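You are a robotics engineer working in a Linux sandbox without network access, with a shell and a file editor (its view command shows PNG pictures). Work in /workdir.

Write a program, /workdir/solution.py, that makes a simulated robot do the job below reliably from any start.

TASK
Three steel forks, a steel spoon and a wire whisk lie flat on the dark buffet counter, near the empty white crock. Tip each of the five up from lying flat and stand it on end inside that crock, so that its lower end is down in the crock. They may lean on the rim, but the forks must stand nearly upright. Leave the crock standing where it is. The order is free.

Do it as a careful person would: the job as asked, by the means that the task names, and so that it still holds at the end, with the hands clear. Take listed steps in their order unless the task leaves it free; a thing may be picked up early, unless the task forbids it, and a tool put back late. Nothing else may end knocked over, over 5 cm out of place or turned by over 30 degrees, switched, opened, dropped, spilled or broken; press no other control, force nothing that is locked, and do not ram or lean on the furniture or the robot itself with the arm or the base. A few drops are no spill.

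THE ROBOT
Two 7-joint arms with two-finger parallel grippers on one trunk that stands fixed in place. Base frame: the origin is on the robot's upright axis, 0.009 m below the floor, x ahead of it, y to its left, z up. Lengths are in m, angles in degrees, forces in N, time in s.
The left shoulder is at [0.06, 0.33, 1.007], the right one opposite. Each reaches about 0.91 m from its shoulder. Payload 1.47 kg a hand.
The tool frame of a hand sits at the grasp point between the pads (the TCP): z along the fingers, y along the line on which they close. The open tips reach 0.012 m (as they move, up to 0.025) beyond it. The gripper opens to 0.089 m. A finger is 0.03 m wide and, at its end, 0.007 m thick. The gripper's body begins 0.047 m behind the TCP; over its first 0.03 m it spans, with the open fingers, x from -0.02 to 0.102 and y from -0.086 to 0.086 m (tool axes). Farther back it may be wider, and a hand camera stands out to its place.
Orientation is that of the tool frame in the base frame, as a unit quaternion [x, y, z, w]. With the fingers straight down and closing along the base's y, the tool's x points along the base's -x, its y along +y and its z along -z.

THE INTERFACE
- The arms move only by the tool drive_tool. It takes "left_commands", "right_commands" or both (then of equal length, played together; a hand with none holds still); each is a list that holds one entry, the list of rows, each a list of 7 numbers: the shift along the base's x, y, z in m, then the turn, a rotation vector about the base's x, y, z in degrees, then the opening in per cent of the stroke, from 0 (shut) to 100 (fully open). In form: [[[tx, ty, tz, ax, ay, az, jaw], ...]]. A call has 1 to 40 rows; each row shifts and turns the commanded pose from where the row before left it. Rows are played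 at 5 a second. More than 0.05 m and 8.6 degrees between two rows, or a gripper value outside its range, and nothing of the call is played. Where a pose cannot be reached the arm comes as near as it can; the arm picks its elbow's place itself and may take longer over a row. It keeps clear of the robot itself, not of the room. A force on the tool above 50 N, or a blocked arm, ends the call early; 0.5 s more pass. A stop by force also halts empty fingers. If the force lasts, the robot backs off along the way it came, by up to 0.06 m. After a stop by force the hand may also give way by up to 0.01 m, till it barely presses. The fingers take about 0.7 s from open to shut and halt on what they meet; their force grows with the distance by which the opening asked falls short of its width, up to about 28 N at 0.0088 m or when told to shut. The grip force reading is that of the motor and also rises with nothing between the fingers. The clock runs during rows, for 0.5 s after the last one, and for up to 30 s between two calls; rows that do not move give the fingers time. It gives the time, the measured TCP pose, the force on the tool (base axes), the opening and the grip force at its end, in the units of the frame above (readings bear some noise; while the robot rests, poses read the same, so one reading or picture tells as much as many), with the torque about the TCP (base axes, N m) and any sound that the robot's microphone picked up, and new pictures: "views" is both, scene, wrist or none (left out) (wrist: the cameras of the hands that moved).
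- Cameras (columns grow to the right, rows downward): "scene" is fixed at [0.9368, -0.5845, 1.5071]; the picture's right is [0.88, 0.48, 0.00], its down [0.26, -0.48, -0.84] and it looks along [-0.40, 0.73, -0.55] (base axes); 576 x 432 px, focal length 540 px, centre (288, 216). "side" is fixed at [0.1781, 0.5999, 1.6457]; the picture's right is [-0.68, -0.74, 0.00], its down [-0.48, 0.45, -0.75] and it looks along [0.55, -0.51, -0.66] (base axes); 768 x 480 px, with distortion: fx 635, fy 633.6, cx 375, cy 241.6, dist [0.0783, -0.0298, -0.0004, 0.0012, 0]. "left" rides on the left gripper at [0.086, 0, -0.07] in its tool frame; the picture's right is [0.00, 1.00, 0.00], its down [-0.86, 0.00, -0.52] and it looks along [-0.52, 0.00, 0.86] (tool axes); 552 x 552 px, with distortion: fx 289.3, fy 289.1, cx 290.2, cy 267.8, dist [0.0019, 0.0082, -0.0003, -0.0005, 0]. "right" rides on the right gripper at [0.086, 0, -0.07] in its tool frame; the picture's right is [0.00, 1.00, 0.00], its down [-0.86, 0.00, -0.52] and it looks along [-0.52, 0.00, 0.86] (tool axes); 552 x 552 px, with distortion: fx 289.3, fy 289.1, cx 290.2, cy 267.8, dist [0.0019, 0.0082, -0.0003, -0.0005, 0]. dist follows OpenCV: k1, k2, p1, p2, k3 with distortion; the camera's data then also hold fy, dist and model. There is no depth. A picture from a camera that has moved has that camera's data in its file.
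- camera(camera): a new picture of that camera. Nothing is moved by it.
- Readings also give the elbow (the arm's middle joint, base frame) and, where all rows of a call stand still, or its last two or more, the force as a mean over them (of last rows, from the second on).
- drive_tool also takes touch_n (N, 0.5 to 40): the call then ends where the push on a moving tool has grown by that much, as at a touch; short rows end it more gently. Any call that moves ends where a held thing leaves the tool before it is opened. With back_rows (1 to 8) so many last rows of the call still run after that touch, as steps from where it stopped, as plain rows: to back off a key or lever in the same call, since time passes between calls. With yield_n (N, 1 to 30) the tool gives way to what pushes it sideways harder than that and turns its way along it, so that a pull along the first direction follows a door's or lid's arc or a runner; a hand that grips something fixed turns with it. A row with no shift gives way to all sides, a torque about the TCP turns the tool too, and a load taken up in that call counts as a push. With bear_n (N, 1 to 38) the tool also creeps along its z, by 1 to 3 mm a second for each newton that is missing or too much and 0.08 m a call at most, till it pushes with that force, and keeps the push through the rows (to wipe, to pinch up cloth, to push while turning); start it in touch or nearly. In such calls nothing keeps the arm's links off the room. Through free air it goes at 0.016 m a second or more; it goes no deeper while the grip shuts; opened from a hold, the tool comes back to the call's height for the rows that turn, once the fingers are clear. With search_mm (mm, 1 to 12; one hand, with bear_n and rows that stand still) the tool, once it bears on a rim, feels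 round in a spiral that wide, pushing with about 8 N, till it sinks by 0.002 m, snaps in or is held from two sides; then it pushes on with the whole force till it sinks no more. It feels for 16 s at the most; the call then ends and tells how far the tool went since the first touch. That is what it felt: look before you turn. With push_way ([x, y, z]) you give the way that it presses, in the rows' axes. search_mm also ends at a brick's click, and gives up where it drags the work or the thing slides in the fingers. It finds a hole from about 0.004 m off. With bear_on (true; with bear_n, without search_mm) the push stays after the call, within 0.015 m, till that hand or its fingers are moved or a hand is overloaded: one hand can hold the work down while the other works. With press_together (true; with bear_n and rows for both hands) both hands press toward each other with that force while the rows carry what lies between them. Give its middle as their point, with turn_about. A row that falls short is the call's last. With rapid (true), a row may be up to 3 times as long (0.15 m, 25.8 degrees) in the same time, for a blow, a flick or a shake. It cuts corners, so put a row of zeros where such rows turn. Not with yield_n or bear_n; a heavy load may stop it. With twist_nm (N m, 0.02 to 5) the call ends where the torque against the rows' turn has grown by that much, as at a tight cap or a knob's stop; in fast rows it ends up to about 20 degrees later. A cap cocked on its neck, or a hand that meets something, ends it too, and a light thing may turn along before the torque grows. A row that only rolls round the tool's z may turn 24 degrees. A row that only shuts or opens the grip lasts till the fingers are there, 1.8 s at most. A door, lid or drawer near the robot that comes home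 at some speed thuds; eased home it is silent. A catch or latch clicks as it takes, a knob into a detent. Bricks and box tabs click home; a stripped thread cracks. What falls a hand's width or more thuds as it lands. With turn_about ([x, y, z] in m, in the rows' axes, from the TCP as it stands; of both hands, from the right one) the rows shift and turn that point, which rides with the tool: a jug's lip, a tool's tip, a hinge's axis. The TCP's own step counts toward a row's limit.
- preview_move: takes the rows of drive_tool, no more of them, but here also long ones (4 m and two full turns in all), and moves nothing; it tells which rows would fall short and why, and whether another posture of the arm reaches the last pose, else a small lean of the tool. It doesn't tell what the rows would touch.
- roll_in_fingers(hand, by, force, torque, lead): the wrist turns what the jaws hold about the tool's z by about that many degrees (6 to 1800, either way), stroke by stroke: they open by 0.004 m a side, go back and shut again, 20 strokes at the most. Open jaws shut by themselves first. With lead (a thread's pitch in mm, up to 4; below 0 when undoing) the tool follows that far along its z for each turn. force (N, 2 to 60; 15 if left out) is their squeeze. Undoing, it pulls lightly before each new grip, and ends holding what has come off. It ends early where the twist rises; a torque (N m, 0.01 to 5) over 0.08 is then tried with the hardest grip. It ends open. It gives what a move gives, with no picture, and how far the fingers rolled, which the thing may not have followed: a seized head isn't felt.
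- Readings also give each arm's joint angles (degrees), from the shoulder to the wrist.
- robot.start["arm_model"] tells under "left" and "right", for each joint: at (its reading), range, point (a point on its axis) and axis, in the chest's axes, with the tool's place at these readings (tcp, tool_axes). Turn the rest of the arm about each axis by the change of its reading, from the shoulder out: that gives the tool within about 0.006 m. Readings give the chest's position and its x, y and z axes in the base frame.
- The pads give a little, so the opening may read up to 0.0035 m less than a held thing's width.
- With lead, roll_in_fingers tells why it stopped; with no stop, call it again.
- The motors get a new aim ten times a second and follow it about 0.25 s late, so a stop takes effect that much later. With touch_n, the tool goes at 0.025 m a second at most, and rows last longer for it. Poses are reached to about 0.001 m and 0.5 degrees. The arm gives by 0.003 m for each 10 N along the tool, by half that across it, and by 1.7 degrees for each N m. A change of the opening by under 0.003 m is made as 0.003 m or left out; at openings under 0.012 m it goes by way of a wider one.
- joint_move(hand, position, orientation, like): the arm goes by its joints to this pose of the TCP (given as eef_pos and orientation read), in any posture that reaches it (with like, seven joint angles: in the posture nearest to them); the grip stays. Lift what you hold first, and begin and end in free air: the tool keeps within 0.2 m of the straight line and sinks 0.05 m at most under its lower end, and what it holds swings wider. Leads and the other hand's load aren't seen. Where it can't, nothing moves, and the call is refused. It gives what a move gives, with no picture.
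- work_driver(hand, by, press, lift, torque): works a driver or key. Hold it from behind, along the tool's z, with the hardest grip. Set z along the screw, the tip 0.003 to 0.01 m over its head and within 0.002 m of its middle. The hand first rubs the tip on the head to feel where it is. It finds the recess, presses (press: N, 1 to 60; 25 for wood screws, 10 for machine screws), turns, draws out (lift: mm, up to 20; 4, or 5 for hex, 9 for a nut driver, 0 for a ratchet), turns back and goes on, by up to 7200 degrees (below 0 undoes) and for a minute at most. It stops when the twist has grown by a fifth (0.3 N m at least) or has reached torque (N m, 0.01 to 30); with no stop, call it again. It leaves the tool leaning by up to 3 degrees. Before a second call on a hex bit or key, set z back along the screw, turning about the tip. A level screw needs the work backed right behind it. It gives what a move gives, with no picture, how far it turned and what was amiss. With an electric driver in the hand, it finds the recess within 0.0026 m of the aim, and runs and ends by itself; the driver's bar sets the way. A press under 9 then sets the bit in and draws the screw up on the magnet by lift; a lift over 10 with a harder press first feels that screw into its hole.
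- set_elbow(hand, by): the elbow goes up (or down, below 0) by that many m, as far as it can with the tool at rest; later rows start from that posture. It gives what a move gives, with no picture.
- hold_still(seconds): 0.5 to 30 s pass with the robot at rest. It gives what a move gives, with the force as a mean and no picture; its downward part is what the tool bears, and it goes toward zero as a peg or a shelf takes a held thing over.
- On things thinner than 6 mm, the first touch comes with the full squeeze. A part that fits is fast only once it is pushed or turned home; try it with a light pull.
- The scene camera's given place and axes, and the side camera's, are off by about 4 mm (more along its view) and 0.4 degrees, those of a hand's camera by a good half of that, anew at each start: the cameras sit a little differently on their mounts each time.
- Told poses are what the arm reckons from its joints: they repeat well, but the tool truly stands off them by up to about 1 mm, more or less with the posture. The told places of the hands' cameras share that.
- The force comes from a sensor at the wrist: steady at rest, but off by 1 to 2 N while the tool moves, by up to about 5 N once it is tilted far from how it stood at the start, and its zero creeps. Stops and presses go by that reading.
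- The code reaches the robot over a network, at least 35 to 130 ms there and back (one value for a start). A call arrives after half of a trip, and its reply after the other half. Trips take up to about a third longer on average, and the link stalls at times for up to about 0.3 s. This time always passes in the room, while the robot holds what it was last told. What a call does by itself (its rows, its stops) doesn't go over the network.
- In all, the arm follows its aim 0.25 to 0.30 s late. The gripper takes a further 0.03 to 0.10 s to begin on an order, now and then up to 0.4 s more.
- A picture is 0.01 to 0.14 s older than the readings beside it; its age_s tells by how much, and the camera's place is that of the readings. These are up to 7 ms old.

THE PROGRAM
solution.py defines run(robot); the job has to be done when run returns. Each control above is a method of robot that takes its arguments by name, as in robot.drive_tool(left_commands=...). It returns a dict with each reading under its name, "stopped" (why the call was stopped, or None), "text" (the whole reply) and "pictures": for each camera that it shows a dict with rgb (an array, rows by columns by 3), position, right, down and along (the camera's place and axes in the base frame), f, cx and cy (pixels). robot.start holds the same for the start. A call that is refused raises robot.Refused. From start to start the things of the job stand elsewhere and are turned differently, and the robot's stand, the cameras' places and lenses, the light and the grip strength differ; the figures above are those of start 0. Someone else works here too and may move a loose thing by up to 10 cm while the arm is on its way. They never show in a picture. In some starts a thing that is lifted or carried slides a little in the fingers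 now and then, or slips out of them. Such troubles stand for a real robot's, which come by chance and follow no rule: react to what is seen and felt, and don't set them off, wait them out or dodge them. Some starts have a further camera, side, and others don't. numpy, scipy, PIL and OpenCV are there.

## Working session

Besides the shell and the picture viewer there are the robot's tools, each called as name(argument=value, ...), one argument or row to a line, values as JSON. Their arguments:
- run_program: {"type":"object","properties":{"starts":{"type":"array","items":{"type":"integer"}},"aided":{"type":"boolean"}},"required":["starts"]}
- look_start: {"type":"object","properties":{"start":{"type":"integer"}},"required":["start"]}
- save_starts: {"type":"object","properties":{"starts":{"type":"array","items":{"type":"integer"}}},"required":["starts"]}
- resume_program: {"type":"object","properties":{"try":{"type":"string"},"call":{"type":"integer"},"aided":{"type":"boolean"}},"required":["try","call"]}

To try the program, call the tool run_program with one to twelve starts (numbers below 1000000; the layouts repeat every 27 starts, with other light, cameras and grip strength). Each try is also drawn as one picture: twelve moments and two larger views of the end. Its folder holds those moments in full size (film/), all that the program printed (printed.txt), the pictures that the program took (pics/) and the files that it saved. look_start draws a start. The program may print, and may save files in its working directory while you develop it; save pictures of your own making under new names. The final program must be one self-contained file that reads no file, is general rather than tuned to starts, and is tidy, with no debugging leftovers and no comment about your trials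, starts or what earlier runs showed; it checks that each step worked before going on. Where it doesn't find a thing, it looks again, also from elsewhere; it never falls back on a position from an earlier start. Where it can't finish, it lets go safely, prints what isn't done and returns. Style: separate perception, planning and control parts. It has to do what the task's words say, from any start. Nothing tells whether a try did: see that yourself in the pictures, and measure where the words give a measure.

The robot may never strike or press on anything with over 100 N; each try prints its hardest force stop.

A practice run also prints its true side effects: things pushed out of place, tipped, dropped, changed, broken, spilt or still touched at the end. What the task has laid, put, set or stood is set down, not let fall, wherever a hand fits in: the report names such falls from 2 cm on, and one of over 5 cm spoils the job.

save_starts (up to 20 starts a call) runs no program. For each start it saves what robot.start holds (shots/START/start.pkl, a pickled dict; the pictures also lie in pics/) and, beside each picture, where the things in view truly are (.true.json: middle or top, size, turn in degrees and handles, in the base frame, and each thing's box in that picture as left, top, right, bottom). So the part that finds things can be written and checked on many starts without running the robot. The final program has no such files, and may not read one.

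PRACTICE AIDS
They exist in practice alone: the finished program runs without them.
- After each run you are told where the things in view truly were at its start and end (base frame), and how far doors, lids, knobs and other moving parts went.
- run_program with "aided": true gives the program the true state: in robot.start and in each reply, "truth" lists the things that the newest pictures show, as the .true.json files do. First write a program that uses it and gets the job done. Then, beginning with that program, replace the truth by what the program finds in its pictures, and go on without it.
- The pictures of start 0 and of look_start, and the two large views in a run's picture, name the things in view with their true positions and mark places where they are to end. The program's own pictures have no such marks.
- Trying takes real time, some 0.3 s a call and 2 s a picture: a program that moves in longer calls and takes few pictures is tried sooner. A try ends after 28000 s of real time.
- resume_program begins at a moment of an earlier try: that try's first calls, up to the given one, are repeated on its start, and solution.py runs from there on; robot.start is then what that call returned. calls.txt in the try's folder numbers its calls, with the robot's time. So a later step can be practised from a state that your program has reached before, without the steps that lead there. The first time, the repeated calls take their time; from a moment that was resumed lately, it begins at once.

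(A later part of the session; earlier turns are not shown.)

```bash
cd /workdir; grep -v '^$' runs/029_start1005/printed.txt | awk 'NR>150' | cut -c1-230 | head -150
```

```text
      153 drive l {} t 301.0 [0.5566, 0.2244, 0.8948] F [-0.3, -0.1, -0.3] w 0.089 q [4, 2, 0, 140, -77, 1, 78]  
      154 joint l {} t 303.9 [0.5268, 0.4058, 1.0671] F [-0.2, -0.2, -0.3] w 0.089 q [7, -29, -17, 147, 9, 16, -23]  
      155 drive l {'views': 'wrist'} t 304.8 [0.527, 0.4055, 1.067] F [-0.2, -0.3, -0.2] w 0.089 q [7, -29, -17, 147, 9, 16, -23]  
      156 joint l {} t 306.4 [0.5176, 0.2657, 1.067] F [-0.3, 0.0, -0.1] w 0.089 q [2, -31, 6, 150, -2, 15, 7]  
      157 drive l {'views': 'wrist'} t 307.3 [0.5176, 0.2658, 1.067] F [-0.1, -0.2, 0.0] w 0.089 q [2, -31, 6, 150, -2, 15, 7]  
      158 joint l {} t 309.2 [0.5093, 0.1257, 1.0677] F [-0.2, 0.0, -0.2] w 0.089 q [11, -23, 15, 141, -30, 22, 48]  
      159 drive l {'views': 'wrist'} t 310.1 [0.5093, 0.126, 1.0677] F [0.0, -0.1, -0.1] w 0.089 q [11, -23, 15, 141, -30, 22, 48]  
      160 joint l {} t 311.8 [0.5007, -0.0141, 1.0673] F [0.0, -0.1, -0.2] w 0.089 q [40, -6, 5, 122, -49, 38, 75]  
      161 drive l {'views': 'wrist'} t 312.7 [0.5006, -0.0137, 1.0673] F [0.0, 0.0, -0.2] w 0.089 q [40, -6, 5, 122, -49, 38, 75]  
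      162 drive r {'views': 'wrist'} t 313.6 [0.549, -0.3179, 1.2679] F [-0.3, -1.1, -0.4] w 0.089 q [-19, -8, -6, 99, 64, 88, -91]  
# survey crock [0.8153 0.1321 0.8472] edge 0.235 -4 f [0.628, 0.223, 0.847] -4 s0.80 | f [0.653, 0.166, 0.847] -3 s0.78
      164 drive l {} t 319.6 [0.5513, 0.2295, 0.9246] F [-0.2, -0.3, -0.1] w 0.089 q [22, -5, -17, 145, -52, 2, 52]  
      165 drive l {} t 321.3 [0.5513, 0.2293, 0.9248] F [-0.4, -0.1, -0.1] w 0.0355 q [22, -5, -17, 145, -52, 2, 52]  
      166 drive l {'touch_n': 5} t 323.2 [0.5518, 0.2295, 0.8963] F [-0.2, 0.0, 0.0] w 0.0355 q [19, 1, -16, 142, -70, -1, 70]  
      167 drive l {'views': 'wrist'} t 324.1 [0.5515, 0.2292, 0.8961] F [-0.5, -0.1, 0.0] w 0.0355 q [19, 1, -16, 142, -70, -1, 70]  
      168 drive l {'touch_n': 3} t 326.1 [0.5529, 0.2292, 0.8652] F [-0.1, -0.1, 0.2] w 0.0355 q [18, 7, -16, 134, -105, -3, 104]  
      169 drive l {} t 327.8 [0.5531, 0.2294, 0.8652] F [-0.1, -0.1, 0.0] w 0.0166 q [18, 7, -16, 134, -105, -3, 104]  
      170 drive l {} t 329.1 [0.5531, 0.2299, 0.8686] F [-0.5, -0.1, -0.7] w 0.0166 q [19, 7, -17, 135, -101, -3, 100]  
      171 drive l {} t 330.6 [0.553, 0.229, 0.8951] F [0.0, -0.1, 0.1] w 0.0166 q [19, 1, -16, 141, -75, -1, 73]  
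# pick f [0.63, 0.224, 0.847] -5 s0.80 aim 0.72 st -0.074 w 0.0166 
      173 drive l {} t 336.7 [0.6941, 0.2075, 1.0383] F [-0.1, 0.7, -0.8] w 0.0166 q [12, 8, 3, 120, 31, -1, 148]  
      175 drive l {} t 339.7 [0.7536, 0.1476, 1.1549] F [-0.4, -0.4, -0.5] w 0.0166 q [27, 14, -12, 100, 14, 6, 168]  
      176 drive r {'views': 'wrist'} t 340.6 [0.549, -0.3179, 1.2679] F [-0.2, -1.0, -0.6] w 0.089 q [-19, -8, -6, 99, 64, 88, -91]  
# inspect True crock [0. 0. 0] score 0.00 shift [-0.  0.  0] turn [0. 0. 0] err 
      177 drive l {'touch_n': 2} t 346.8 [0.7689, 0.1445, 1.0236] F [-0.1, -0.4, -0.4] w 0.0166 q [28, 25, -12, 101, 32, 1, 154]  
      178 drive l {'touch_n': 1.5} t 350.6 [0.7689, 0.1435, 1.0114] F [-0.3, -0.5, 0.4] w 0.0166 q [27, 26, -9, 101, 33, -1, 152]  stopped in row 16 (left hand): the force on the tool changed by as much as was asked; the 
      179 drive l {} t 351.5 [0.7691, 0.1437, 1.0121] F [-0.1, -0.2, -0.3] w 0.0166 q [27, 26, -10, 101, 33, -1, 152]  
      180 drive l {'touch_n': 1.2} t 353.4 [0.7577, 0.1469, 1.0117] F [-0.1, -0.4, -0.6] w 0.0166 q [13, 25, 8, 106, 36, -11, 145]  
      181 drive l {} t 354.9 [0.7578, 0.147, 1.0118] F [-0.3, -0.2, -0.2] w 0.023 q [14, 25, 8, 106, 36, -11, 145]  
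      182 drive l {} t 358.0 [0.6705, 0.171, 1.0818] F [-0.2, -0.2, -0.2] w 0.023 q [37, 3, -18, 125, 26, -6, 157]  
      183 drive l {} t 359.6 [0.6703, 0.1706, 1.0819] F [0.0, -0.3, -0.2] w 0.089 q [37, 3, -18, 125, 26, -6, 156]  
      184 joint l {} t 364.7 [0.6941, 0.2294, 1.0748] F [-0.3, -0.2, 0.1] w 0.089 q [3, 5, 6, 114, 59, 16, -54] [4, 0, -4, 0, 1, 0, -1] 
      185 joint l {} t 366.0 [0.6978, 0.2353, 1.067] F [-0.3, -0.3, 0.2] w 0.089 q [1, 6, 7, 113, 65, 18, -76] [3, 0, -3, 0, 1, 0, 0] 
      186 drive l {'views': 'wrist'} t 366.9 [0.6978, 0.2354, 1.0671] F [-0.2, -0.2, 0.2] w 0.089 q [1, 6, 7, 113, 65, 18, -76]  
      187 joint l {} t 370.9 [0.6622, 0.0999, 1.0674] F [-0.1, 0.0, -0.2] w 0.089 q [25, 6, -4, 113, -65, 18, 76]  
      188 drive l {'views': 'wrist'} t 371.8 [0.6622, 0.1001, 1.0674] F [-0.1, -0.1, -0.2] w 0.089 q [25, 6, -4, 113, -65, 18, 76]  
# confirm [180, 0, 8, 75, 8, 0] dz 0 0.92, [0 0 0] s | w | f | f
      190 drive l {} t 375.1 [0.643, 0.1656, 0.9351] F [-0.1, 0.1, 0.2] w 0.089 q [12, 15, 6, 110, -10, 36, 21]  
      191 drive l {} t 376.8 [0.643, 0.1658, 0.9352] F [0.0, 0.2, 0.2] w 0.0307 q [12, 15, 5, 110, -10, 36, 21]  
      192 drive l {'touch_n': 5} t 378.7 [0.6425, 0.1668, 0.9047] F [-0.1, 0.2, 0.2] w 0.0307 q [12, 18, 5, 112, -11, 32, 21]  
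      193 drive l {'views': 'wrist'} t 379.6 [0.6424, 0.1666, 0.9047] F [-0.1, 0.1, 0.2] w 0.0307 q [12, 18, 5, 112, -11, 32, 21]  
      194 drive l {'touch_n': 3} t 381.8 [0.6416, 0.1672, 0.8837] F [0.0, 0.2, 0.2] w 0.0307 q [12, 19, 4, 113, -12, 29, 22]  
      195 drive l {'touch_n': 1.5} t 384.7 [0.6415, 0.1666, 0.8749] F [-0.2, 0.4, 0.8] w 0.0307 q [13, 20, 4, 114, -13, 27, 24]  stopped in row 12 (left hand): the force on the tool changed by as much as was asked; the 
      196 drive l {'bear_n': 2} t 387.0 [0.6421, 0.1666, 0.8749] F [-0.1, -0.5, 2.7] w 0.0112 q [12, 20, 4, 114, -13, 27, 23]  
      197 drive l {} t 388.3 [0.6416, 0.1674, 0.8777] F [0.0, 0.0, -0.3] w 0.0112 q [12, 20, 4, 114, -12, 28, 23]  
      198 drive l {} t 389.8 [0.6427, 0.1656, 0.906] F [-0.1, 0.3, -0.3] w 0.0112 q [12, 18, 5, 112, -11, 32, 22]  
# pick f [0.652, 0.166, 0.847] -3 s0.78 aim 0.74 st -0.002 w 0.0112 
      200 drive l {} t 391.5 [0.616, 0.1595, 0.9046] F [-0.1, 0.3, -0.3] w 0.0112 q [13, 14, 5, 118, -12, 30, 24]  
      201 drive l {'touch_n': 2.5} t 393.8 [0.6168, 0.1596, 0.8749] F [-0.1, 0.4, 0.7] w 0.0112 q [13, 17, 4, 119, -14, 26, 25]  
      202 drive l {} t 395.3 [0.6168, 0.1595, 0.8748] F [-0.1, 0.3, 0.4] w 0.0304 q [13, 17, 4, 119, -14, 26, 25]  
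      203 drive l {} t 397.0 [0.6161, 0.1593, 0.9347] F [-0.1, 0.1, 0.0] w 0.0304 q [13, 11, 6, 116, -10, 34, 22]  
      205 drive l {} t 400.1 [0.5459, 0.1648, 0.9248] F [0.0, -0.1, -0.2] w 0.0304 q [39, 6, -1, 135, 90, -24, -63]  
      206 drive l {} t 401.6 [0.547, 0.1645, 0.9248] F [0.0, -0.1, 0.0] w 0.0365 q [39, 7, -1, 134, 90, -24, -64]  
      207 drive l {'touch_n': 5} t 403.7 [0.5463, 0.1637, 0.8956] F [0.0, -0.2, 0.0] w 0.0365 q [37, 9, 0, 141, 67, -25, -40]  
      208 drive l {'views': 'wrist'} t 404.6 [0.5462, 0.1639, 0.8952] F [-0.1, -0.1, -0.2] w 0.0365 q [37, 9, 0, 141, 67, -25, -40]  
      209 drive l {'touch_n': 3} t 406.6 [0.5468, 0.163, 0.8641] F [-0.1, -0.2, -0.1] w 0.0365 q [33, 14, 3, 144, 54, -29, -26]  
      210 drive l {} t 408.1 [0.5468, 0.163, 0.8641] F [-0.3, 0.0, 0.0] w 0.0166 q [33, 14, 3, 144, 54, -29, -26]  
      211 drive l {} t 409.4 [0.5467, 0.1632, 0.8684] F [-0.3, -0.1, -0.6] w 0.0166 q [34, 13, 2, 144, 55, -28, -27]  
      212 drive l {} t 410.9 [0.5472, 0.1631, 0.8946] F [0.0, 0.0, -0.6] w 0.0166 q [38, 10, 0, 140, 68, -25, -40]  
# pick f [0.628, 0.16, 0.847] -2 s0.00 aim 0.83 st -0.074 w 0.0166 
      214 drive l {} t 413.6 [0.5893, 0.1812, 0.9205] F [0.2, -0.1, 0.1] w 0.0 q [13, 4, 7, 135, 47, 5, -84]  stopped in row 9 (left hand): the held thing left the tool; the commanded pose is now the 
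Looking again: stopped in row 9 (left hand): the held thing left the tool; the commanded pose is now the measured one
      215 drive l {} t 415.5 [0.5895, 0.1813, 0.9205] F [0.0, 0.0, 0.3] w 0.089 q [13, 4, 7, 135, 47, 5, -84]  
      216 joint l {} t 417.6 [0.5263, 0.4061, 1.067] F [-0.1, 0.0, -0.1] w 0.089 q [-2, -28, -8, 147, 22, 17, -32]  
      217 drive l {'views': 'wrist'} t 418.5 [0.5267, 0.4059, 1.0669] F [0.0, 0.1, -0.1] w 0.089 q [-2, -28, -8, 147, 22, 17, -32]  
      218 joint l {} t 420.2 [0.5184, 0.2655, 1.0668] F [-0.2, 0.3, -0.3] w 0.089 q [0, -31, 8, 150, 0, 15, 6]  
      219 drive l {'views': 'wrist'} t 421.1 [0.5185, 0.266, 1.0667] F [-0.1, 0.2, -0.2] w 0.089 q [0, -31, 8, 150, 0, 15, 6]  
      220 joint l {} t 422.9 [0.5095, 0.1257, 1.0675] F [0.0, 0.1, -0.2] w 0.089 q [11, -23, 16, 141, -31, 22, 48]  
      221 drive l {'views': 'wrist'} t 423.8 [0.5095, 0.1262, 1.0673] F [-0.1, 0.3, -0.2] w 0.089 q [11, -23, 15, 141, -30, 22, 48]  
      222 joint l {} t 426.2 [0.501, -0.0136, 1.0668] F [-0.1, 0.1, -0.1] w 0.089 q [40, -6, 5, 122, -50, 38, 75]  
      223 drive l {'views': 'wrist'} t 427.1 [0.5011, -0.0136, 1.0668] F [0.0, 0.1, -0.2] w 0.089 q [40, -6, 5, 122, -50, 38, 75]  
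      224 drive r {'views': 'wrist'} t 428.0 [0.549, -0.3181, 1.2679] F [-0.5, -1.0, -0.6] w 0.089 q [-19, -8, -6, 99, 64, 88, -91]  
# survey crock [0.8153 0.1321 0.8472] edge 0.235 -4 f [0.636, 0.146, 0.847] -25 s0.74
      226 drive l {} t 435.4 [0.6341, 0.1466, 0.9319] F [0.0, 0.2, 0.2] w 0.089 q [17, 27, 1, 86, 0, 66, -7]  
      227 drive l {} t 437.1 [0.6342, 0.1466, 0.9319] F [0.0, 0.4, 0.1] w 0.0307 q [17, 27, 1, 86, 0, 66, -7]  
      228 drive l {'touch_n': 5} t 439.0 [0.6342, 0.1478, 0.9005] F [0.1, 0.3, 0.3] w 0.0307 q [17, 29, 1, 89, 0, 62, -7]  
      229 drive l {'views': 'wrist'} t 439.9 [0.6345, 0.1477, 0.9013] F [-0.1, 0.5, 0.3] w 0.0307 q [17, 29, 1, 89, 0, 62, -7]  
      230 drive l {'touch_n': 3} t 442.5 [0.6303, 0.1467, 0.8801] F [0.0, 0.4, 0.1] w 0.0307 q [18, 29, 0, 92, -1, 59, -6]  
      231 drive l {'touch_n': 1.5} t 445.4 [0.631, 0.1466, 0.8711] F [-0.1, 0.4, 0.5] w 0.0307 q [17, 30, 1, 92, -1, 58, -6]  stopped in row 11 (left hand): the force on the tool changed by as much as was asked; the 
      232 drive l {'bear_n': 2} t 447.6 [0.6304, 0.1467, 0.8713] F [0.1, 0.4, 0.9] w 0.0112 q [17, 30, 1, 92, -1, 58, -6]  
      233 drive l {} t 448.9 [0.6308, 0.1465, 0.8749] F [-0.2, 0.7, -0.4] w 0.0112 q [17, 30, 1, 91, -1, 59, -6]  
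      234 drive l {} t 450.4 [0.6298, 0.1469, 0.9012] F [0.1, 0.5, -0.4] w 0.0112 q [17, 28, 1, 90, -1, 62, -6]  
# pick f [0.633, 0.146, 0.847] -24 s0.74 aim 0.82 st -0.002 w 0.0112 
      236 drive l {} t 452.5 [0.6239, 0.1394, 0.9022] F [0.2, 0.4, -0.3] w 0.0112 q [20, 27, -2, 92, 1, 61, 14]  
      237 drive l {'touch_n': 2.5} t 455.1 [0.6234, 0.1384, 0.8714] F [0.0, 0.8, 0.8] w 0.0112 q [21, 29, -2, 93, 1, 58, 15]  stopped in row 8 (left hand): the force on the tool changed by as much as was asked; the c
      238 drive l {} t 456.6 [0.6234, 0.1385, 0.8713] F [0.0, 0.6, 0.4] w 0.0307 q [21, 29, -2, 93, 1, 58, 15]  
      239 drive l {} t 458.3 [0.6228, 0.1386, 0.9311] F [-0.1, 0.3, -0.1] w 0.0307 q [20, 26, -2, 89, 1, 66, 14]  
      241 drive l {} t 462.3 [0.5454, 0.1437, 0.9247] F [0.2, 0.1, -0.2] w 0.0307 q [18, 9, 23, 133, 89, -28, -62]  
      242 drive l {} t 463.8 [0.5457, 0.1442, 0.925] F [0.1, 0.3, -0.3] w 0.0355 q [18, 9, 23, 132, 89, -29, -63]  
      243 drive l {'touch_n': 5} t 465.7 [0.5451, 0.1432, 0.8944] F [0.1, 0.2, -0.2] w 0.0355 q [18, 12, 23, 136, 76, -30, -49]  
      244 drive l {'views': 'wrist'} t 466.6 [0.5452, 0.1433, 0.8948] F [0.1, 0.2, -0.1] w 0.0355 q [18, 12, 23, 136, 76, -30, -49]  
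      245 drive l {'touch_n': 3} t 468.6 [0.5469, 0.1431, 0.8646] F [0.1, 0.2, -0.3] w 0.0355 q [18, 18, 23, 137, 68, -34, -39]  
      246 drive l {} t 470.3 [0.5467, 0.1419, 0.8647] F [-0.1, 0.4, 0.3] w 0.0166 q [18, 18, 23, 137, 68, -34, -40]  
      247 drive l {} t 471.6 [0.5476, 0.1425, 0.8683] F [-0.1, -0.1, -1.0] w 0.0166 q [18, 18, 23, 137, 70, -34, -41]  
      248 drive l {} t 473.3 [0.5465, 0.1421, 0.8954] F [0.0, 0.1, -0.5] w 0.0166 q [20, 14, 22, 134, 79, -32, -50]  
# pick f [0.628, 0.14, 0.847] -1 s0.00 aim 0.85 st -0.074 w 0.0166 
      250 drive l {} t 478.4 [0.667, 0.1317, 1.0369] F [-0.4, -0.4, -0.4] w 0.0 q [-5, 14, 31, 101, -39, 44, -94]  stopped in row 22 (left hand): the held thing left the tool; the commanded pose is now the
Looking again: stopped in row 22 (left hand): the held thing left the tool; the commanded pose is now the measured one
      251 drive l {} t 480.3 [0.6672, 0.1314, 1.037] F [0.2, 0.3, -0.6] w 0.089 q [-5, 14, 30, 101, -39, 44, -94]  
      252 joint l {} t 483.3 [0.5268, 0.4055, 1.0671] F [0.1, 0.0, -0.4] w 0.089 q [-1, -28, -8, 147, 21, 17, -32]  
      253 drive l {'views': 'wrist'} t 484.2 [0.5267, 0.4055, 1.067] F [0.1, -0.1, -0.4] w 0.089 q [-1, -28, -8, 147, 21, 17, -32]  
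      254 joint l {} t 486.7 [0.5186, 0.2662, 1.0669] F [0.1, -0.1, -0.5] w 0.089 q [1, -31, 8, 150, 0, 14, 6]  
      255 drive l {'views': 'wrist'} t 487.6 [0.5186, 0.2662, 1.0671] F [0.1, 0.0, -0.3] w 0.089 q [1, -31, 8, 150, 0, 14, 6]  
      256 joint l {} t 489.4 [0.5091, 0.1257, 1.0676] F [-0.1, 0.0, -0.2] w 0.089 q [10, -23, 16, 141, -30, 22, 48]  
      257 drive l {'views': 'wrist'} t 490.3 [0.5093, 0.1262, 1.0674] F [0.1, 0.0, -0.3] w 0.089 q [10, -23, 16, 141, -30, 22, 48]  
      258 joint l {} t 491.8 [0.5009, -0.0146, 1.0673] F [-0.2, 0.0, -0.3] w 0.089 q [40, -6, 6, 122, -50, 38, 76]  
      259 drive l {'views': 'wrist'} t 492.7 [0.5013, -0.0136, 1.067] F [-0.3, 0.2, -0.4] w 0.089 q [39, -6, 6, 122, -50, 38, 76]  
      260 drive r {'views': 'wrist'} t 493.6 [0.549, -0.3181, 1.2679] F [-0.4, -0.8, -0.4] w 0.089 q [-19, -8, -6, 99, 64, 88, -91]  
      261 drive l {} t 497.2 [0.5013, -0.0136, 1.067] F [0.1, 0.3, -0.4] w 0.089 q [39, -6, 6, 122, -50, 38, 76]  
      262 joint l {} t 500.6 [0.6367, 0.3994, 1.0676] F [0.1, -0.2, -0.4] w 0.089 q [8, -6, -12, 130, 45, 7, -50] [-4, 0, 4, 0, 1, 0, 0] 
      263 drive l {'views': 'wrist'} t 501.5 [0.6368, 0.3991, 1.0672] F [0.0, 0.0, -0.5] w 0.089 q [8, -6, -11, 130, 44, 7, -50]  
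      264 joint l {} t 503.8 [0.6278, 0.2598, 1.0673] F [0.0, 0.3, -0.2] w 0.089 q [-6, -8, 12, 135, -14, 1, 16]  
      265 drive l {'views': 'wrist'} t 504.6 [0.6279, 0.2594, 1.0672] F [0.1, 0.0, -0.5] w 0.089 q [-6, -8, 12, 135, -13, 1, 16]  
      266 joint l {} t 506.6 [0.6194, 0.1193, 1.0672] F [0.1, 0.2, -0.4] w 0.089 q [13, -3, 7, 123, -57, 15, 66] [5, 0, -5, 0, 0, 0, 0] 
      267 drive l {'views': 'wrist'} t 507.5 [0.6194, 0.1193, 1.0672] F [0.0, 0.0, -0.5] w 0.089 q [13, -3, 7, 123, -57, 15, 66]  
      268 joint l {} t 508.9 [0.6109, -0.0203, 1.0671] F [0.2, 0.0, -0.1] w 0.089 q [40, 9, -4, 107, -58, 30, 77]  
      269 drive l {'views': 'wrist'} t 509.8 [0.6107, -0.0205, 1.0672] F [-0.1, 0.0, -0.4] w 0.089 q [40, 9, -3, 107, -58, 30, 77]  
      270 drive r {'views': 'wrist'} t 510.7 [0.5491, -0.3177, 1.2677] F [-0.3, -0.8, -0.5] w 0.089 q [-19, -8, -6, 99, 64, 88, -91]  
# survey crock [0.8153 0.1321 0.8472] edge 0.235 -4 s [0.754, 0.152, 0.847] -104 s0.64
Looking again: nothing that is left can be taken
      271 joint l {} t 515.6 [0.51, 0.2037, 1.2002] F [0.0, -0.1, -0.5] w 0.089 q [18, -29, 4, 125, -27, 46, 40]  
      272 joint l {} t 517.2 [0.4508, 0.3293, 1.2771] F [-0.1, 0.1, -0.5] w 0.089 q [6, -43, -3, 122, -5, 56, 4]  
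      273 drive l {} t 519.5 [0.4498, 0.3295, 1.277] F [0.1, -0.1, -0.4] w 0.089 q [6, -43, -3, 122, -5, 56, 4]  
      274 joint l {} t 521.2 [0.5224, 0.3357, 1.0677] F [-0.1, 0.0, -0.5] w 0.089 q [5, -31, -6, 150, 2, 15, -7]  
      275 drive l {'views': 'wrist'} t 522.1 [0.5223, 0.3358, 1.0675] F [-0.2, 0.1, -0.4] w 0.089 q [5, -31, -6, 150, 2, 15, -7]  
      276 joint l {} t 523.8 [0.514, 0.1949, 1.0671] F [0.0, 0.0, -0.4] w 0.089 q [4, -28, 13, 147, -15, 17, 27]  
      277 drive l {'views': 'wrist'} t 524.7 [0.5139, 0.1957, 1.067] F [0.0, 0.1, -0.2] w 0.089 q [4, -28, 13, 147, -15, 16, 27]  
      278 joint l {} t 526.4 [0.5053, 0.0556, 1.0673] F [0.0, 0.2, -0.4] w 0.089 q [27, -15, 9, 132, -45, 30, 66]  
      279 drive l {'views': 'wrist'} t 527.3 [0.5055, 0.0566, 1.0672] F [0.0, 0.2, -0.4] w 0.089 q [27, -15, 9, 132, -44, 30, 66]  
      280 joint l {} t 529.6 [0.4965, -0.0826, 1.0668] F [-0.1, 0.3, -0.3] w 0.089 q [44, 3, 8, 111, -51, 44, 80] [9, 0, -9, 0, 1, 0, -1] 
      281 drive l {'views': 'wrist'} t 531.3 [0.4962, -0.0839, 1.0669] F [-0.2, 0.1, -0.3] w 0.089 q [44, 4, 8, 110, -51, 44, 80]  
      282 drive r {'views': 'wrist'} t 532.4 [0.5489, -0.3179, 1.2676] F [-0.3, -1.0, -0.2] w 0.089 q [-19, -8, -6, 99, 64, 88, -91]  
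# survey crock [0.8153 0.1321 0.8472] edge 0.235 -4 s [0.75, 0.152, 0.847] -105 s0.65
Looking again: nothing that is left can be taken
      283 joint l {} t 537.4 [0.4498, 0.3302, 1.2772] F [-0.2, 0.1, -0.4] w 0.089 q [6, -43, -4, 122, -5, 56, 4]  
      284 drive l {} t 538.6 [0.45, 0.3301, 1.2768] F [-0.1, 0.1, -0.4] w 0.089 q [6, -43, -4, 122, -5, 56, 4]  
      285 joint l {} t 540.4 [0.5285, 0.4356, 1.067] F [-0.3, -0.1, -0.3] w 0.089 q [1, -27, -14, 145, 22, 18, -36]  
      286 drive l {'views': 'wrist'} t 541.2 [0.5285, 0.4352, 1.0676] F [-0.1, 0.2, -0.5] w 0.089 q [1, -27, -14, 145, 22, 18, -36]  
      287 joint l {} t 542.9 [0.5197, 0.2955, 1.0666] F [-0.1, 0.1, -0.3] w 0.089 q [0, -31, 4, 150, 4, 15, -2]  
      288 drive l {'views': 'wrist'} t 543.8 [0.52, 0.2957, 1.0668] F [0.0, 0.1, -0.3] w 0.089 q [1, -31, 4, 150, 4, 15, -2]  
      289 joint l {} t 545.5 [0.5108, 0.1555, 1.0677] F [-0.3, 0.1, -0.1] w 0.089 q [7, -26, 15, 144, -24, 19, 39]  
      290 drive l {'views': 'wrist'} t 546.5 [0.5112, 0.1558, 1.0668] F [-0.2, 0.2, -0.4] w 0.089 q [7, -26, 15, 144, -24, 19, 39]  
      291 joint l {} t 548.1 [0.5027, 0.0161, 1.0673] F [0.0, 0.3, -0.5] w 0.089 q [35, -10, 6, 126, -48, 35, 72]  
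      292 drive l {'views': 'wrist'} t 549.0 [0.5027, 0.016, 1.0672] F [-0.2, 0.0, -0.3] w 0.089 q [35, -10, 6, 126, -49, 35, 72]  
      293 drive r {'views': 'wrist'} t 549.9 [0.549, -0.3178, 1.2677] F [-0.5, -0.7, -0.5] w 0.089 q [-19, -8, -6, 99, 64, 88, -91]  
# survey crock [0.8153 0.1321 0.8472] edge 0.235 -4 s [0.749, 0.151, 0.847] -106 s0.65
Looking again: nothing that is left can be taken
      294 joint l {} t 554.8 [0.4501, 0.33, 1.2771] F [-0.1, 0.3, -0.4] w 0.089 q [7, -43, -4, 122, -6, 56, 4]  
      295 drive l {} t 556.1 [0.4502, 0.3299, 1.277] F [-0.3, 0.0, -0.3] w 0.089 q [7, -43, -4, 122, -6, 56, 4]  
      296 joint l {} t 557.8 [0.5267, 0.4058, 1.0669] F [-0.1, -0.1, -0.1] w 0.089 q [4, -29, -14, 147, 15, 17, -27]  
```

View /workdir/runs/029_start1005/film.png

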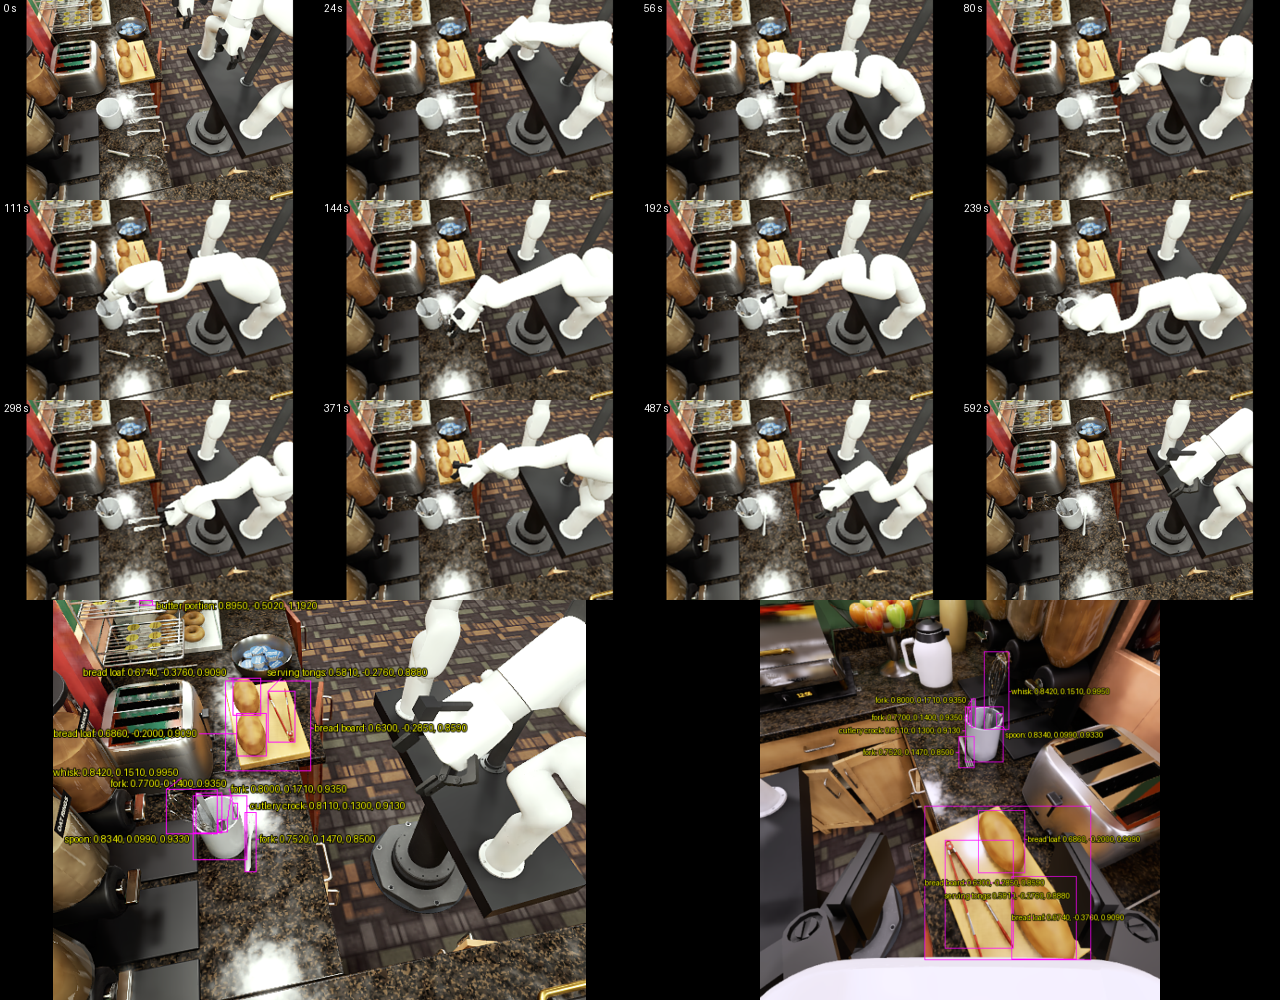

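```bash
cd /workdir; grep -v '^$' runs/029_start1020/printed.txt | grep -n 'Looking' | head; grep -v '^$' runs/029_start1020/printed.txt | awk '/no longer/{c++} c>=1' | cut -c1-220 | head -75
```

```text
172:Looking again: the fork is no longer where it was
209:Looking again: stopped in row 22 (left hand): the held thing left the tool; the commanded pose is now the measured one
243:Looking again: the fingers missed the fork
262:Looking again: the spoon is no longer where it was
281:Looking again: the spoon is no longer where it was
300:Looking again: the spoon is no longer where it was
319:Looking again: the spoon is no longer where it was
Looking again: the fork is no longer where it was
      175 drive l {} t 347.8 [0.6285, 0.1321, 0.9492] F [-0.1, -0.4, 0.1] w 0.0885 q [13, 27, 8, 84, -4, 70, 11]  
      176 joint l {} t 350.0 [0.5217, 0.3631, 1.0651] F [0.1, -0.5, -0.4] w 0.0885 q [4, -30, -9, 146, 7, 21, -16]  
      177 joint l {} t 350.9 [0.5113, 0.385, 1.0753] F [-0.3, -0.3, -0.5] w 0.0885 q [3, -33, -10, 150, 10, 18, -20]  
      178 drive l {'views': 'wrist'} t 351.8 [0.5113, 0.385, 1.0754] F [-0.2, -0.4, -0.3] w 0.0885 q [3, -33, -10, 149, 10, 18, -20]  
      179 joint l {} t 353.4 [0.5028, 0.245, 1.0752] F [0.3, -0.5, -0.5] w 0.0885 q [3, -34, 8, 151, -5, 18, 13]  
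      180 drive l {'views': 'wrist'} t 354.2 [0.503, 0.2454, 1.0752] F [0.4, -0.4, -0.6] w 0.0885 q [4, -34, 8, 150, -5, 18, 13]  
      181 joint l {} t 356.1 [0.4949, 0.1055, 1.0758] F [0.0, -0.5, -1.0] w 0.0885 q [14, -24, 16, 139, -32, 26, 52]  
      182 drive l {'views': 'wrist'} t 357.0 [0.4949, 0.106, 1.0758] F [0.1, -0.3, -0.7] w 0.0885 q [14, -24, 16, 139, -32, 26, 52]  
      183 joint l {} t 358.7 [0.4868, -0.0342, 1.0753] F [0.3, -0.1, -0.5] w 0.0885 q [45, -5, 4, 120, -50, 42, 77]  
      184 drive l {'views': 'wrist'} t 359.6 [0.4868, -0.0345, 1.0753] F [0.1, -0.2, -0.4] w 0.0885 q [45, -5, 4, 120, -50, 42, 77]  
      185 drive r {'views': 'wrist'} t 360.5 [0.5399, -0.3299, 1.2823] F [0.6, -0.4, -0.2] w 0.0888 q [-20, -8, -7, 98, 64, 90, -89]  
# survey crock [0.8132 0.1117 0.8554] edge 0.248 -3 f [0.654, 0.056, 0.855] 160 s0.83
      187 drive l {} t 367.4 [0.6555, 0.0564, 0.9395] F [0.0, -0.8, 0.1] w 0.0885 q [22, 40, 5, 65, -3, 75, 7]  
      188 drive l {} t 369.0 [0.6553, 0.056, 0.9395] F [-0.2, -0.6, 0.2] w 0.0303 q [22, 40, 5, 65, -3, 75, 7]  
      189 drive l {'touch_n': 5} t 370.9 [0.6557, 0.0549, 0.9093] F [0.0, -0.6, -0.1] w 0.0303 q [22, 41, 5, 68, -3, 71, 7]  
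      190 drive l {'views': 'wrist'} t 371.8 [0.6558, 0.0549, 0.9093] F [-0.1, -0.3, 0.1] w 0.0303 q [22, 41, 5, 68, -3, 72, 7]  
      191 drive l {'touch_n': 3} t 374.1 [0.6541, 0.0563, 0.8883] F [-0.1, -0.7, 0.1] w 0.0303 q [22, 41, 5, 72, -3, 67, 7]  
      192 drive l {'touch_n': 1.5} t 377.0 [0.6538, 0.0566, 0.8797] F [-0.2, -0.4, 0.4] w 0.0303 q [22, 41, 5, 73, -3, 66, 7]  stopped in row 11 (left hand): the force on the tool changed by as much as was asked; the 
      193 drive l {'bear_n': 2} t 379.3 [0.6542, 0.0562, 0.8798] F [0.2, -0.2, 2.5] w 0.0108 q [22, 41, 5, 72, -4, 66, 7]  
      194 drive l {} t 380.5 [0.6537, 0.0564, 0.8831] F [-0.1, -0.7, -0.5] w 0.0108 q [22, 41, 5, 72, -4, 66, 7]  
      195 drive l {} t 382.0 [0.6544, 0.0559, 0.9101] F [0.2, -0.6, -0.4] w 0.0108 q [22, 40, 5, 69, -3, 70, 7]  
# pick f [0.652, 0.056, 0.855] 160 s0.83 aim 0.94 st -0.002 w 0.0108 
      197 drive l {} t 387.6 [0.6061, 0.0798, 0.9092] F [0.0, -0.6, -0.2] w 0.0108 q [-2, 32, 35, 88, -19, 66, -147]  
      198 drive l {'touch_n': 2.5} t 389.9 [0.6062, 0.0785, 0.8804] F [-0.5, -0.6, 0.8] w 0.0108 q [-2, 34, 34, 91, -21, 61, -146]  
      199 drive l {} t 391.6 [0.6059, 0.0786, 0.8801] F [-0.2, -0.7, -0.2] w 0.03 q [-2, 34, 34, 90, -21, 62, -146]  
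      200 drive l {} t 393.0 [0.606, 0.0791, 0.9403] F [-0.3, -0.5, -0.1] w 0.03 q [-2, 31, 35, 85, -18, 70, -148]  
      202 drive l {} t 399.9 [0.5282, 0.0834, 0.9324] F [0.2, -1.1, 0.1] w 0.03 q [-6, 24, 61, 124, 90, -49, -67]  
      203 drive l {} t 401.4 [0.5284, 0.0842, 0.933] F [-0.1, -0.5, -0.2] w 0.036 q [-6, 23, 61, 124, 90, -48, -67]  
      204 drive l {'touch_n': 5} t 403.4 [0.5273, 0.0828, 0.9021] F [-0.1, -0.6, -0.4] w 0.036 q [-3, 27, 58, 127, 82, -50, -60]  
      205 drive l {'views': 'wrist'} t 404.3 [0.5275, 0.0828, 0.9024] F [0.3, -0.5, -0.7] w 0.036 q [-3, 27, 58, 127, 82, -50, -60]  
      206 drive l {'touch_n': 3} t 406.3 [0.526, 0.0833, 0.873] F [-0.2, -0.3, -0.4] w 0.036 q [-2, 31, 56, 129, 76, -52, -54]  
      207 drive l {} t 407.7 [0.5259, 0.0833, 0.8729] F [-0.2, -0.4, -0.6] w 0.0168 q [-2, 31, 56, 129, 76, -52, -54]  
      208 drive l {} t 409.0 [0.5264, 0.083, 0.8769] F [0.0, -0.5, -0.9] w 0.0168 q [-2, 31, 56, 129, 77, -52, -55]  
      209 drive l {} t 410.6 [0.5258, 0.0832, 0.9037] F [0.4, -0.7, -1.0] w 0.0168 q [-4, 27, 58, 127, 84, -49, -60]  
# pick f [0.606, 0.078, 0.855] -4 s0.00 aim 0.83 st -0.074 w 0.0168 
      211 drive l {} t 415.9 [0.652, 0.0858, 1.0322] F [0.3, -0.4, -0.5] w 0.0 q [-26, 21, 58, 100, -38, 44, -94]  stopped in row 22 (left hand): the held thing left the tool; the commanded pose is now the
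Looking again: stopped in row 22 (left hand): the held thing left the tool; the commanded pose is now the measured one
      212 drive l {} t 417.8 [0.6521, 0.0858, 1.0322] F [0.1, -0.4, -0.4] w 0.0888 q [-26, 21, 58, 100, -38, 44, -94]  
      213 joint l {} t 419.4 [0.5808, 0.2303, 1.0624] F [-0.2, -0.5, -0.3] w 0.0888 q [-16, -12, 27, 123, -4, 38, -71]  
      214 joint l {} t 421.3 [0.5114, 0.3849, 1.0757] F [0.0, -0.6, -0.9] w 0.0888 q [-3, -33, -5, 149, 17, 19, -25]  
      215 drive l {'views': 'wrist'} t 422.2 [0.5116, 0.3847, 1.0754] F [0.1, -0.8, -0.7] w 0.0888 q [-3, -33, -5, 149, 17, 19, -25]  
      216 joint l {} t 423.8 [0.5029, 0.2452, 1.0752] F [0.0, -0.6, -0.4] w 0.0888 q [1, -34, 11, 151, -2, 18, 11]  
      217 drive l {'views': 'wrist'} t 424.7 [0.5031, 0.2456, 1.0754] F [-0.1, -0.4, -0.2] w 0.0888 q [1, -34, 10, 151, -2, 18, 11]  
      218 joint l {} t 426.6 [0.4946, 0.1053, 1.0753] F [0.1, -0.2, -0.4] w 0.0888 q [14, -24, 16, 139, -32, 26, 52]  
      219 drive l {'views': 'wrist'} t 427.5 [0.4948, 0.1058, 1.0753] F [-0.3, -0.3, -0.3] w 0.0888 q [14, -24, 16, 139, -32, 26, 52]  
      220 joint l {} t 429.2 [0.4862, -0.0344, 1.075] F [0.0, -0.2, -0.5] w 0.0888 q [46, -5, 3, 120, -50, 42, 77]  
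      221 drive l {'views': 'wrist'} t 430.1 [0.4862, -0.0345, 1.0751] F [0.2, -0.5, -0.5] w 0.0888 q [46, -5, 3, 120, -50, 42, 77]  
      222 drive r {'views': 'wrist'} t 431.0 [0.5399, -0.3299, 1.2823] F [0.3, -0.2, -0.1] w 0.0888 q [-20, -8, -7, 98, 64, 90, -89]  
      223 drive l {} t 434.7 [0.4862, -0.0345, 1.0751] F [-0.1, -0.7, -0.3] w 0.0888 q [46, -5, 3, 120, -50, 42, 77]  
      224 joint l {} t 437.6 [0.6152, 0.3602, 1.0767] F [-0.3, -0.5, 0.0] w 0.0888 q [22, -13, -24, 136, 19, 6, -26]  
      225 joint l {} t 438.5 [0.6211, 0.3791, 1.0752] F [-0.1, -0.5, -0.7] w 0.0888 q [23, -12, -26, 135, 20, 4, -28]  
      226 drive l {'views': 'wrist'} t 439.4 [0.6211, 0.3791, 1.0751] F [0.0, -0.6, -0.7] w 0.0888 q [23, -12, -26, 135, 20, 4, -27]  
      227 joint l {} t 441.4 [0.6126, 0.2388, 1.0756] F [0.1, -0.8, -0.5] w 0.0888 q [-6, -11, 13, 136, -22, 4, 26]  
      228 drive l {'views': 'wrist'} t 442.2 [0.6127, 0.2391, 1.0754] F [0.1, -0.5, -0.6] w 0.0888 q [-6, -11, 12, 136, -22, 4, 26]  
      229 joint l {} t 444.0 [0.6047, 0.0989, 1.0759] F [-0.1, -0.5, -0.7] w 0.0888 q [19, -4, 4, 123, -56, 19, 68]  
      230 drive l {'views': 'wrist'} t 444.9 [0.6047, 0.0992, 1.0758] F [0.0, -0.3, -0.7] w 0.0888 q [19, -4, 4, 123, -56, 19, 67]  
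      231 joint l {} t 447.1 [0.5967, -0.0393, 1.0759] F [-0.2, -0.5, -0.4] w 0.0888 q [42, 9, -2, 106, -58, 33, 78]  
      232 drive l {'views': 'wrist'} t 448.7 [0.5959, -0.0408, 1.0757] F [0.0, -0.4, -0.2] w 0.0888 q [42, 9, -2, 106, -58, 33, 78]  
      233 drive r {'views': 'wrist'} t 449.6 [0.5399, -0.33, 1.2823] F [0.0, -0.4, -0.4] w 0.0888 q [-20, -8, -7, 98, 64, 90, -89]  
# survey crock [0.8132 0.1117 0.8554] edge 0.248 -3 f [0.725, 0.079, 0.855] -80 s0.68
      235 drive l {} t 456.8 [0.7164, 0.0971, 0.9429] F [-2.4, -1.1, 1.3] w 0.0888 q [-14, 34, 33, 96, 45, 32, -90]  
      236 drive l {} t 458.5 [0.7173, 0.0972, 0.9421] F [-0.2, -0.3, 0.2] w 0.0381 q [-14, 34, 32, 95, 45, 32, -90]  
      237 drive l {'touch_n': 5} t 460.3 [0.7165, 0.0982, 0.9121] F [-0.4, -0.7, 0.4] w 0.0381 q [-15, 37, 34, 96, 47, 29, -94]  
      238 drive l {'views': 'wrist'} t 461.2 [0.7166, 0.0982, 0.9123] F [0.0, -0.5, 0.2] w 0.0381 q [-15, 37, 34, 96, 47, 29, -94]  
      239 drive l {'touch_n': 3} t 463.5 [0.7164, 0.0991, 0.8914] F [-0.1, -0.5, 0.5] w 0.0381 q [-15, 39, 34, 96, 47, 28, -96]  
      240 drive l {'touch_n': 1.5} t 466.6 [0.7166, 0.0993, 0.8817] F [-0.4, -0.8, 0.7] w 0.0381 q [-15, 40, 34, 96, 47, 27, -97]  stopped in row 12 (left hand): the force on the tool changed by as much as was asked; the
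      241 drive l {'bear_n': 2} t 468.9 [0.7174, 0.0972, 0.8823] F [0.6, -1.3, 3.5] w 0.0111 q [-15, 40, 34, 96, 48, 26, -97]  
      242 drive l {} t 470.3 [0.7169, 0.0966, 0.8835] F [-0.3, -0.8, 0.3] w 0.0 q [-14, 40, 34, 96, 47, 26, -96]  stopped in row 3 (left hand): the held thing left the tool; the commanded pose is now the 
      243 drive l {} t 471.9 [0.717, 0.0968, 0.8837] F [-0.4, -0.5, 0.2] w 0.0381 q [-14, 40, 34, 96, 47, 26, -96]  
      244 drive l {} t 473.2 [0.7164, 0.0969, 0.9234] F [-0.2, -0.7, 0.3] w 0.0381 q [-14, 35, 33, 96, 46, 30, -92]  
Looking again: the fingers missed the fork
      245 joint l {} t 475.7 [0.4826, 0.3022, 1.2342] F [-0.1, -0.5, -0.7] w 0.0381 q [-7, -38, 6, 124, 11, 52, -16]  
      246 joint l {} t 476.8 [0.4496, 0.3303, 1.2768] F [-0.1, -0.5, -0.6] w 0.0381 q [-7, -43, 4, 122, 6, 56, -4]  
      247 drive l {} t 478.7 [0.4497, 0.3301, 1.277] F [0.0, -0.7, -0.6] w 0.0888 q [-7, -43, 4, 122, 6, 56, -4]  
```

```bash
cd /workdir; grep -h -B1 'held thing left' runs/02[3-9]*/printed.txt | grep -v '^--' | grep -v Looking | cut -c1-200 | head -60; sed -n '248,252p' runs/029_start1005/calls.txt | cut -c1-400
```

```text
# pick f [0.54, -0.31, 0.86] -40 s0.00 aim 0.92 st -0.074 w 0.0168 [0 1 2] t2
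      184 drive r {} t 366.2 [0.5022, -0.2882, 0.9368] F [-0.1, -0.6, -0.8] w 0.0 q [11, -15, 2, 147, -59, 33, 51]  stopped in row 8 (right hand): the held thing left the tool; the commanded pose is n
      0      > fo [0.559, -0.309, 0.866] y-26 t1
      0      > fo [0.589, 0.291, 0.851] y7 t2
      126 drive l {} t 238.0 [0.5039, 0.2789, 0.8891] F [0.3, -0.1, -0.2] w 0.0 q [30, -2, -5, 159, 52, -27, -26]  stopped in row 4 (left hand): the held thing left the tool; the commanded pose is now
      0      > fo [0.571, 0.276, 0.856] y3 t2
      157 drive l {} t 306.0 [0.4911, 0.2736, 0.8984] F [-0.1, 0.3, 0.7] w 0.0 q [-56, -29, 80, 148, 124, 4, -87]  stopped in row 4 (left hand): the held thing left the tool; the commanded pose is now
      0      > fo [0.545, 0.285, 0.859] y4 t2
      166 drive l {} t 310.6 [0.4654, 0.2799, 0.8991] F [-0.3, 0.1, 0.1] w 0.0 q [29, -10, 1, 164, 61, -28, -32]  stopped in row 4 (left hand): the held thing left the tool; the commanded pose is now 
# pick w [0.702, 0.391, 0.855] 160 s0.78 aim 0.88 st 0.040 w 0.0416 [ 5 -2  2] t1
      222 drive l {} t 446.6 [0.6791, 0.2924, 0.9499] F [-0.2, -0.4, 0.1] w 0.0 q [-15, 39, 11, 70, 26, 82, 55]  stopped in row 16 (left hand): the held thing left the tool; the commanded pose is now 
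      0      > wh [0.712, 0.279, 0.877] y83 t77
      0      > fo [0.607, 0.27, 0.862] y-6 t2
      108 drive l {} t 217.9 [0.5241, 0.2782, 0.9013] F [-0.4, 0.1, 0.5] w 0.0 q [24, -5, -14, 160, 11, -22, -8]  stopped in row 4 (left hand): the held thing left the tool; the commanded pose is now 
      0      > wh [0.668, 0.406, 1.002] y-14 t74
      87 drive l {} t 178.2 [0.7211, 0.335, 1.114] F [-3.5, 2.8, 0.3] w 0.0 q [-9, 13, -1, 120, -33, -36, 21]  stopped in row 6 (left hand): the held thing left the tool; the commanded pose is now the
      0      > wh [0.874, 0.308, 0.879] y-15 t71
      0      > fo [0.61, 0.248, 0.874] y0 t12
      147 drive l {'touch_n': 2.5} t 294.8 [0.6077, 0.2481, 0.9038] F [-0.1, -0.8, 0.5] w 0.0 q [-21, 22, 34, 103, -14, 59, 18]  stopped in row 1 (left hand): the held thing left the tool; the command
      151 drive l {} t 297.7 [0.5562, 0.2233, 0.8691] F [-0.1, -0.2, 0.1] w 0.0166 q [5, 6, -1, 136, -96, 1, 97]  
      152 drive l {} t 299.1 [0.5565, 0.2244, 0.8947] F [-0.5, -0.2, -0.3] w 0.0 q [4, 2, 0, 140, -77, 1, 78]  stopped in row 4 (left hand): the held thing left the tool; the commanded pose is now the
# pick f [0.628, 0.16, 0.847] -2 s0.00 aim 0.83 st -0.074 w 0.0166 
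      214 drive l {} t 413.6 [0.5893, 0.1812, 0.9205] F [0.2, -0.1, 0.1] w 0.0 q [13, 4, 7, 135, 47, 5, -84]  stopped in row 9 (left hand): the held thing left the tool; the commanded pose is now the 
# pick f [0.628, 0.14, 0.847] -1 s0.00 aim 0.85 st -0.074 w 0.0166 
      250 drive l {} t 478.4 [0.667, 0.1317, 1.0369] F [-0.4, -0.4, -0.4] w 0.0 q [-5, 14, 31, 101, -39, 44, -94]  stopped in row 22 (left hand): the held thing left the tool; the commanded pose is no
      54 drive l {} t 101.2 [0.7187, 0.1171, 0.8693] F [-0.3, -0.1, -0.3] w 0.0116 q [1, 58, 36, 52, -31, 77, -128]  
      55 drive l {} t 102.4 [0.7191, 0.1172, 0.8975] F [-0.3, -0.2, 0.2] w 0.0 q [2, 57, 36, 48, -30, 81, -129]  stopped in row 4 (left hand): the held thing left the tool; the commanded pose is now t
# pick f [0.606, 0.078, 0.855] -4 s0.00 aim 0.83 st -0.074 w 0.0168 
      211 drive l {} t 415.9 [0.652, 0.0858, 1.0322] F [0.3, -0.4, -0.5] w 0.0 q [-26, 21, 58, 100, -38, 44, -94]  stopped in row 22 (left hand): the held thing left the tool; the commanded pose is no
      241 drive l {'bear_n': 2} t 468.9 [0.7174, 0.0972, 0.8823] F [0.6, -1.3, 3.5] w 0.0111 q [-15, 40, 34, 96, 48, 26, -97]  
      242 drive l {} t 470.3 [0.7169, 0.0966, 0.8835] F [-0.3, -0.8, 0.3] w 0.0 q [-14, 40, 34, 96, 47, 26, -96]  stopped in row 3 (left hand): the held thing left the tool; the commanded pose is now 
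248 473.3 s drive_tool
249 473.5 s preview_move
250 478.4 s drive_tool
251 480.3 s drive_tool
252 483.3 s joint_move
```

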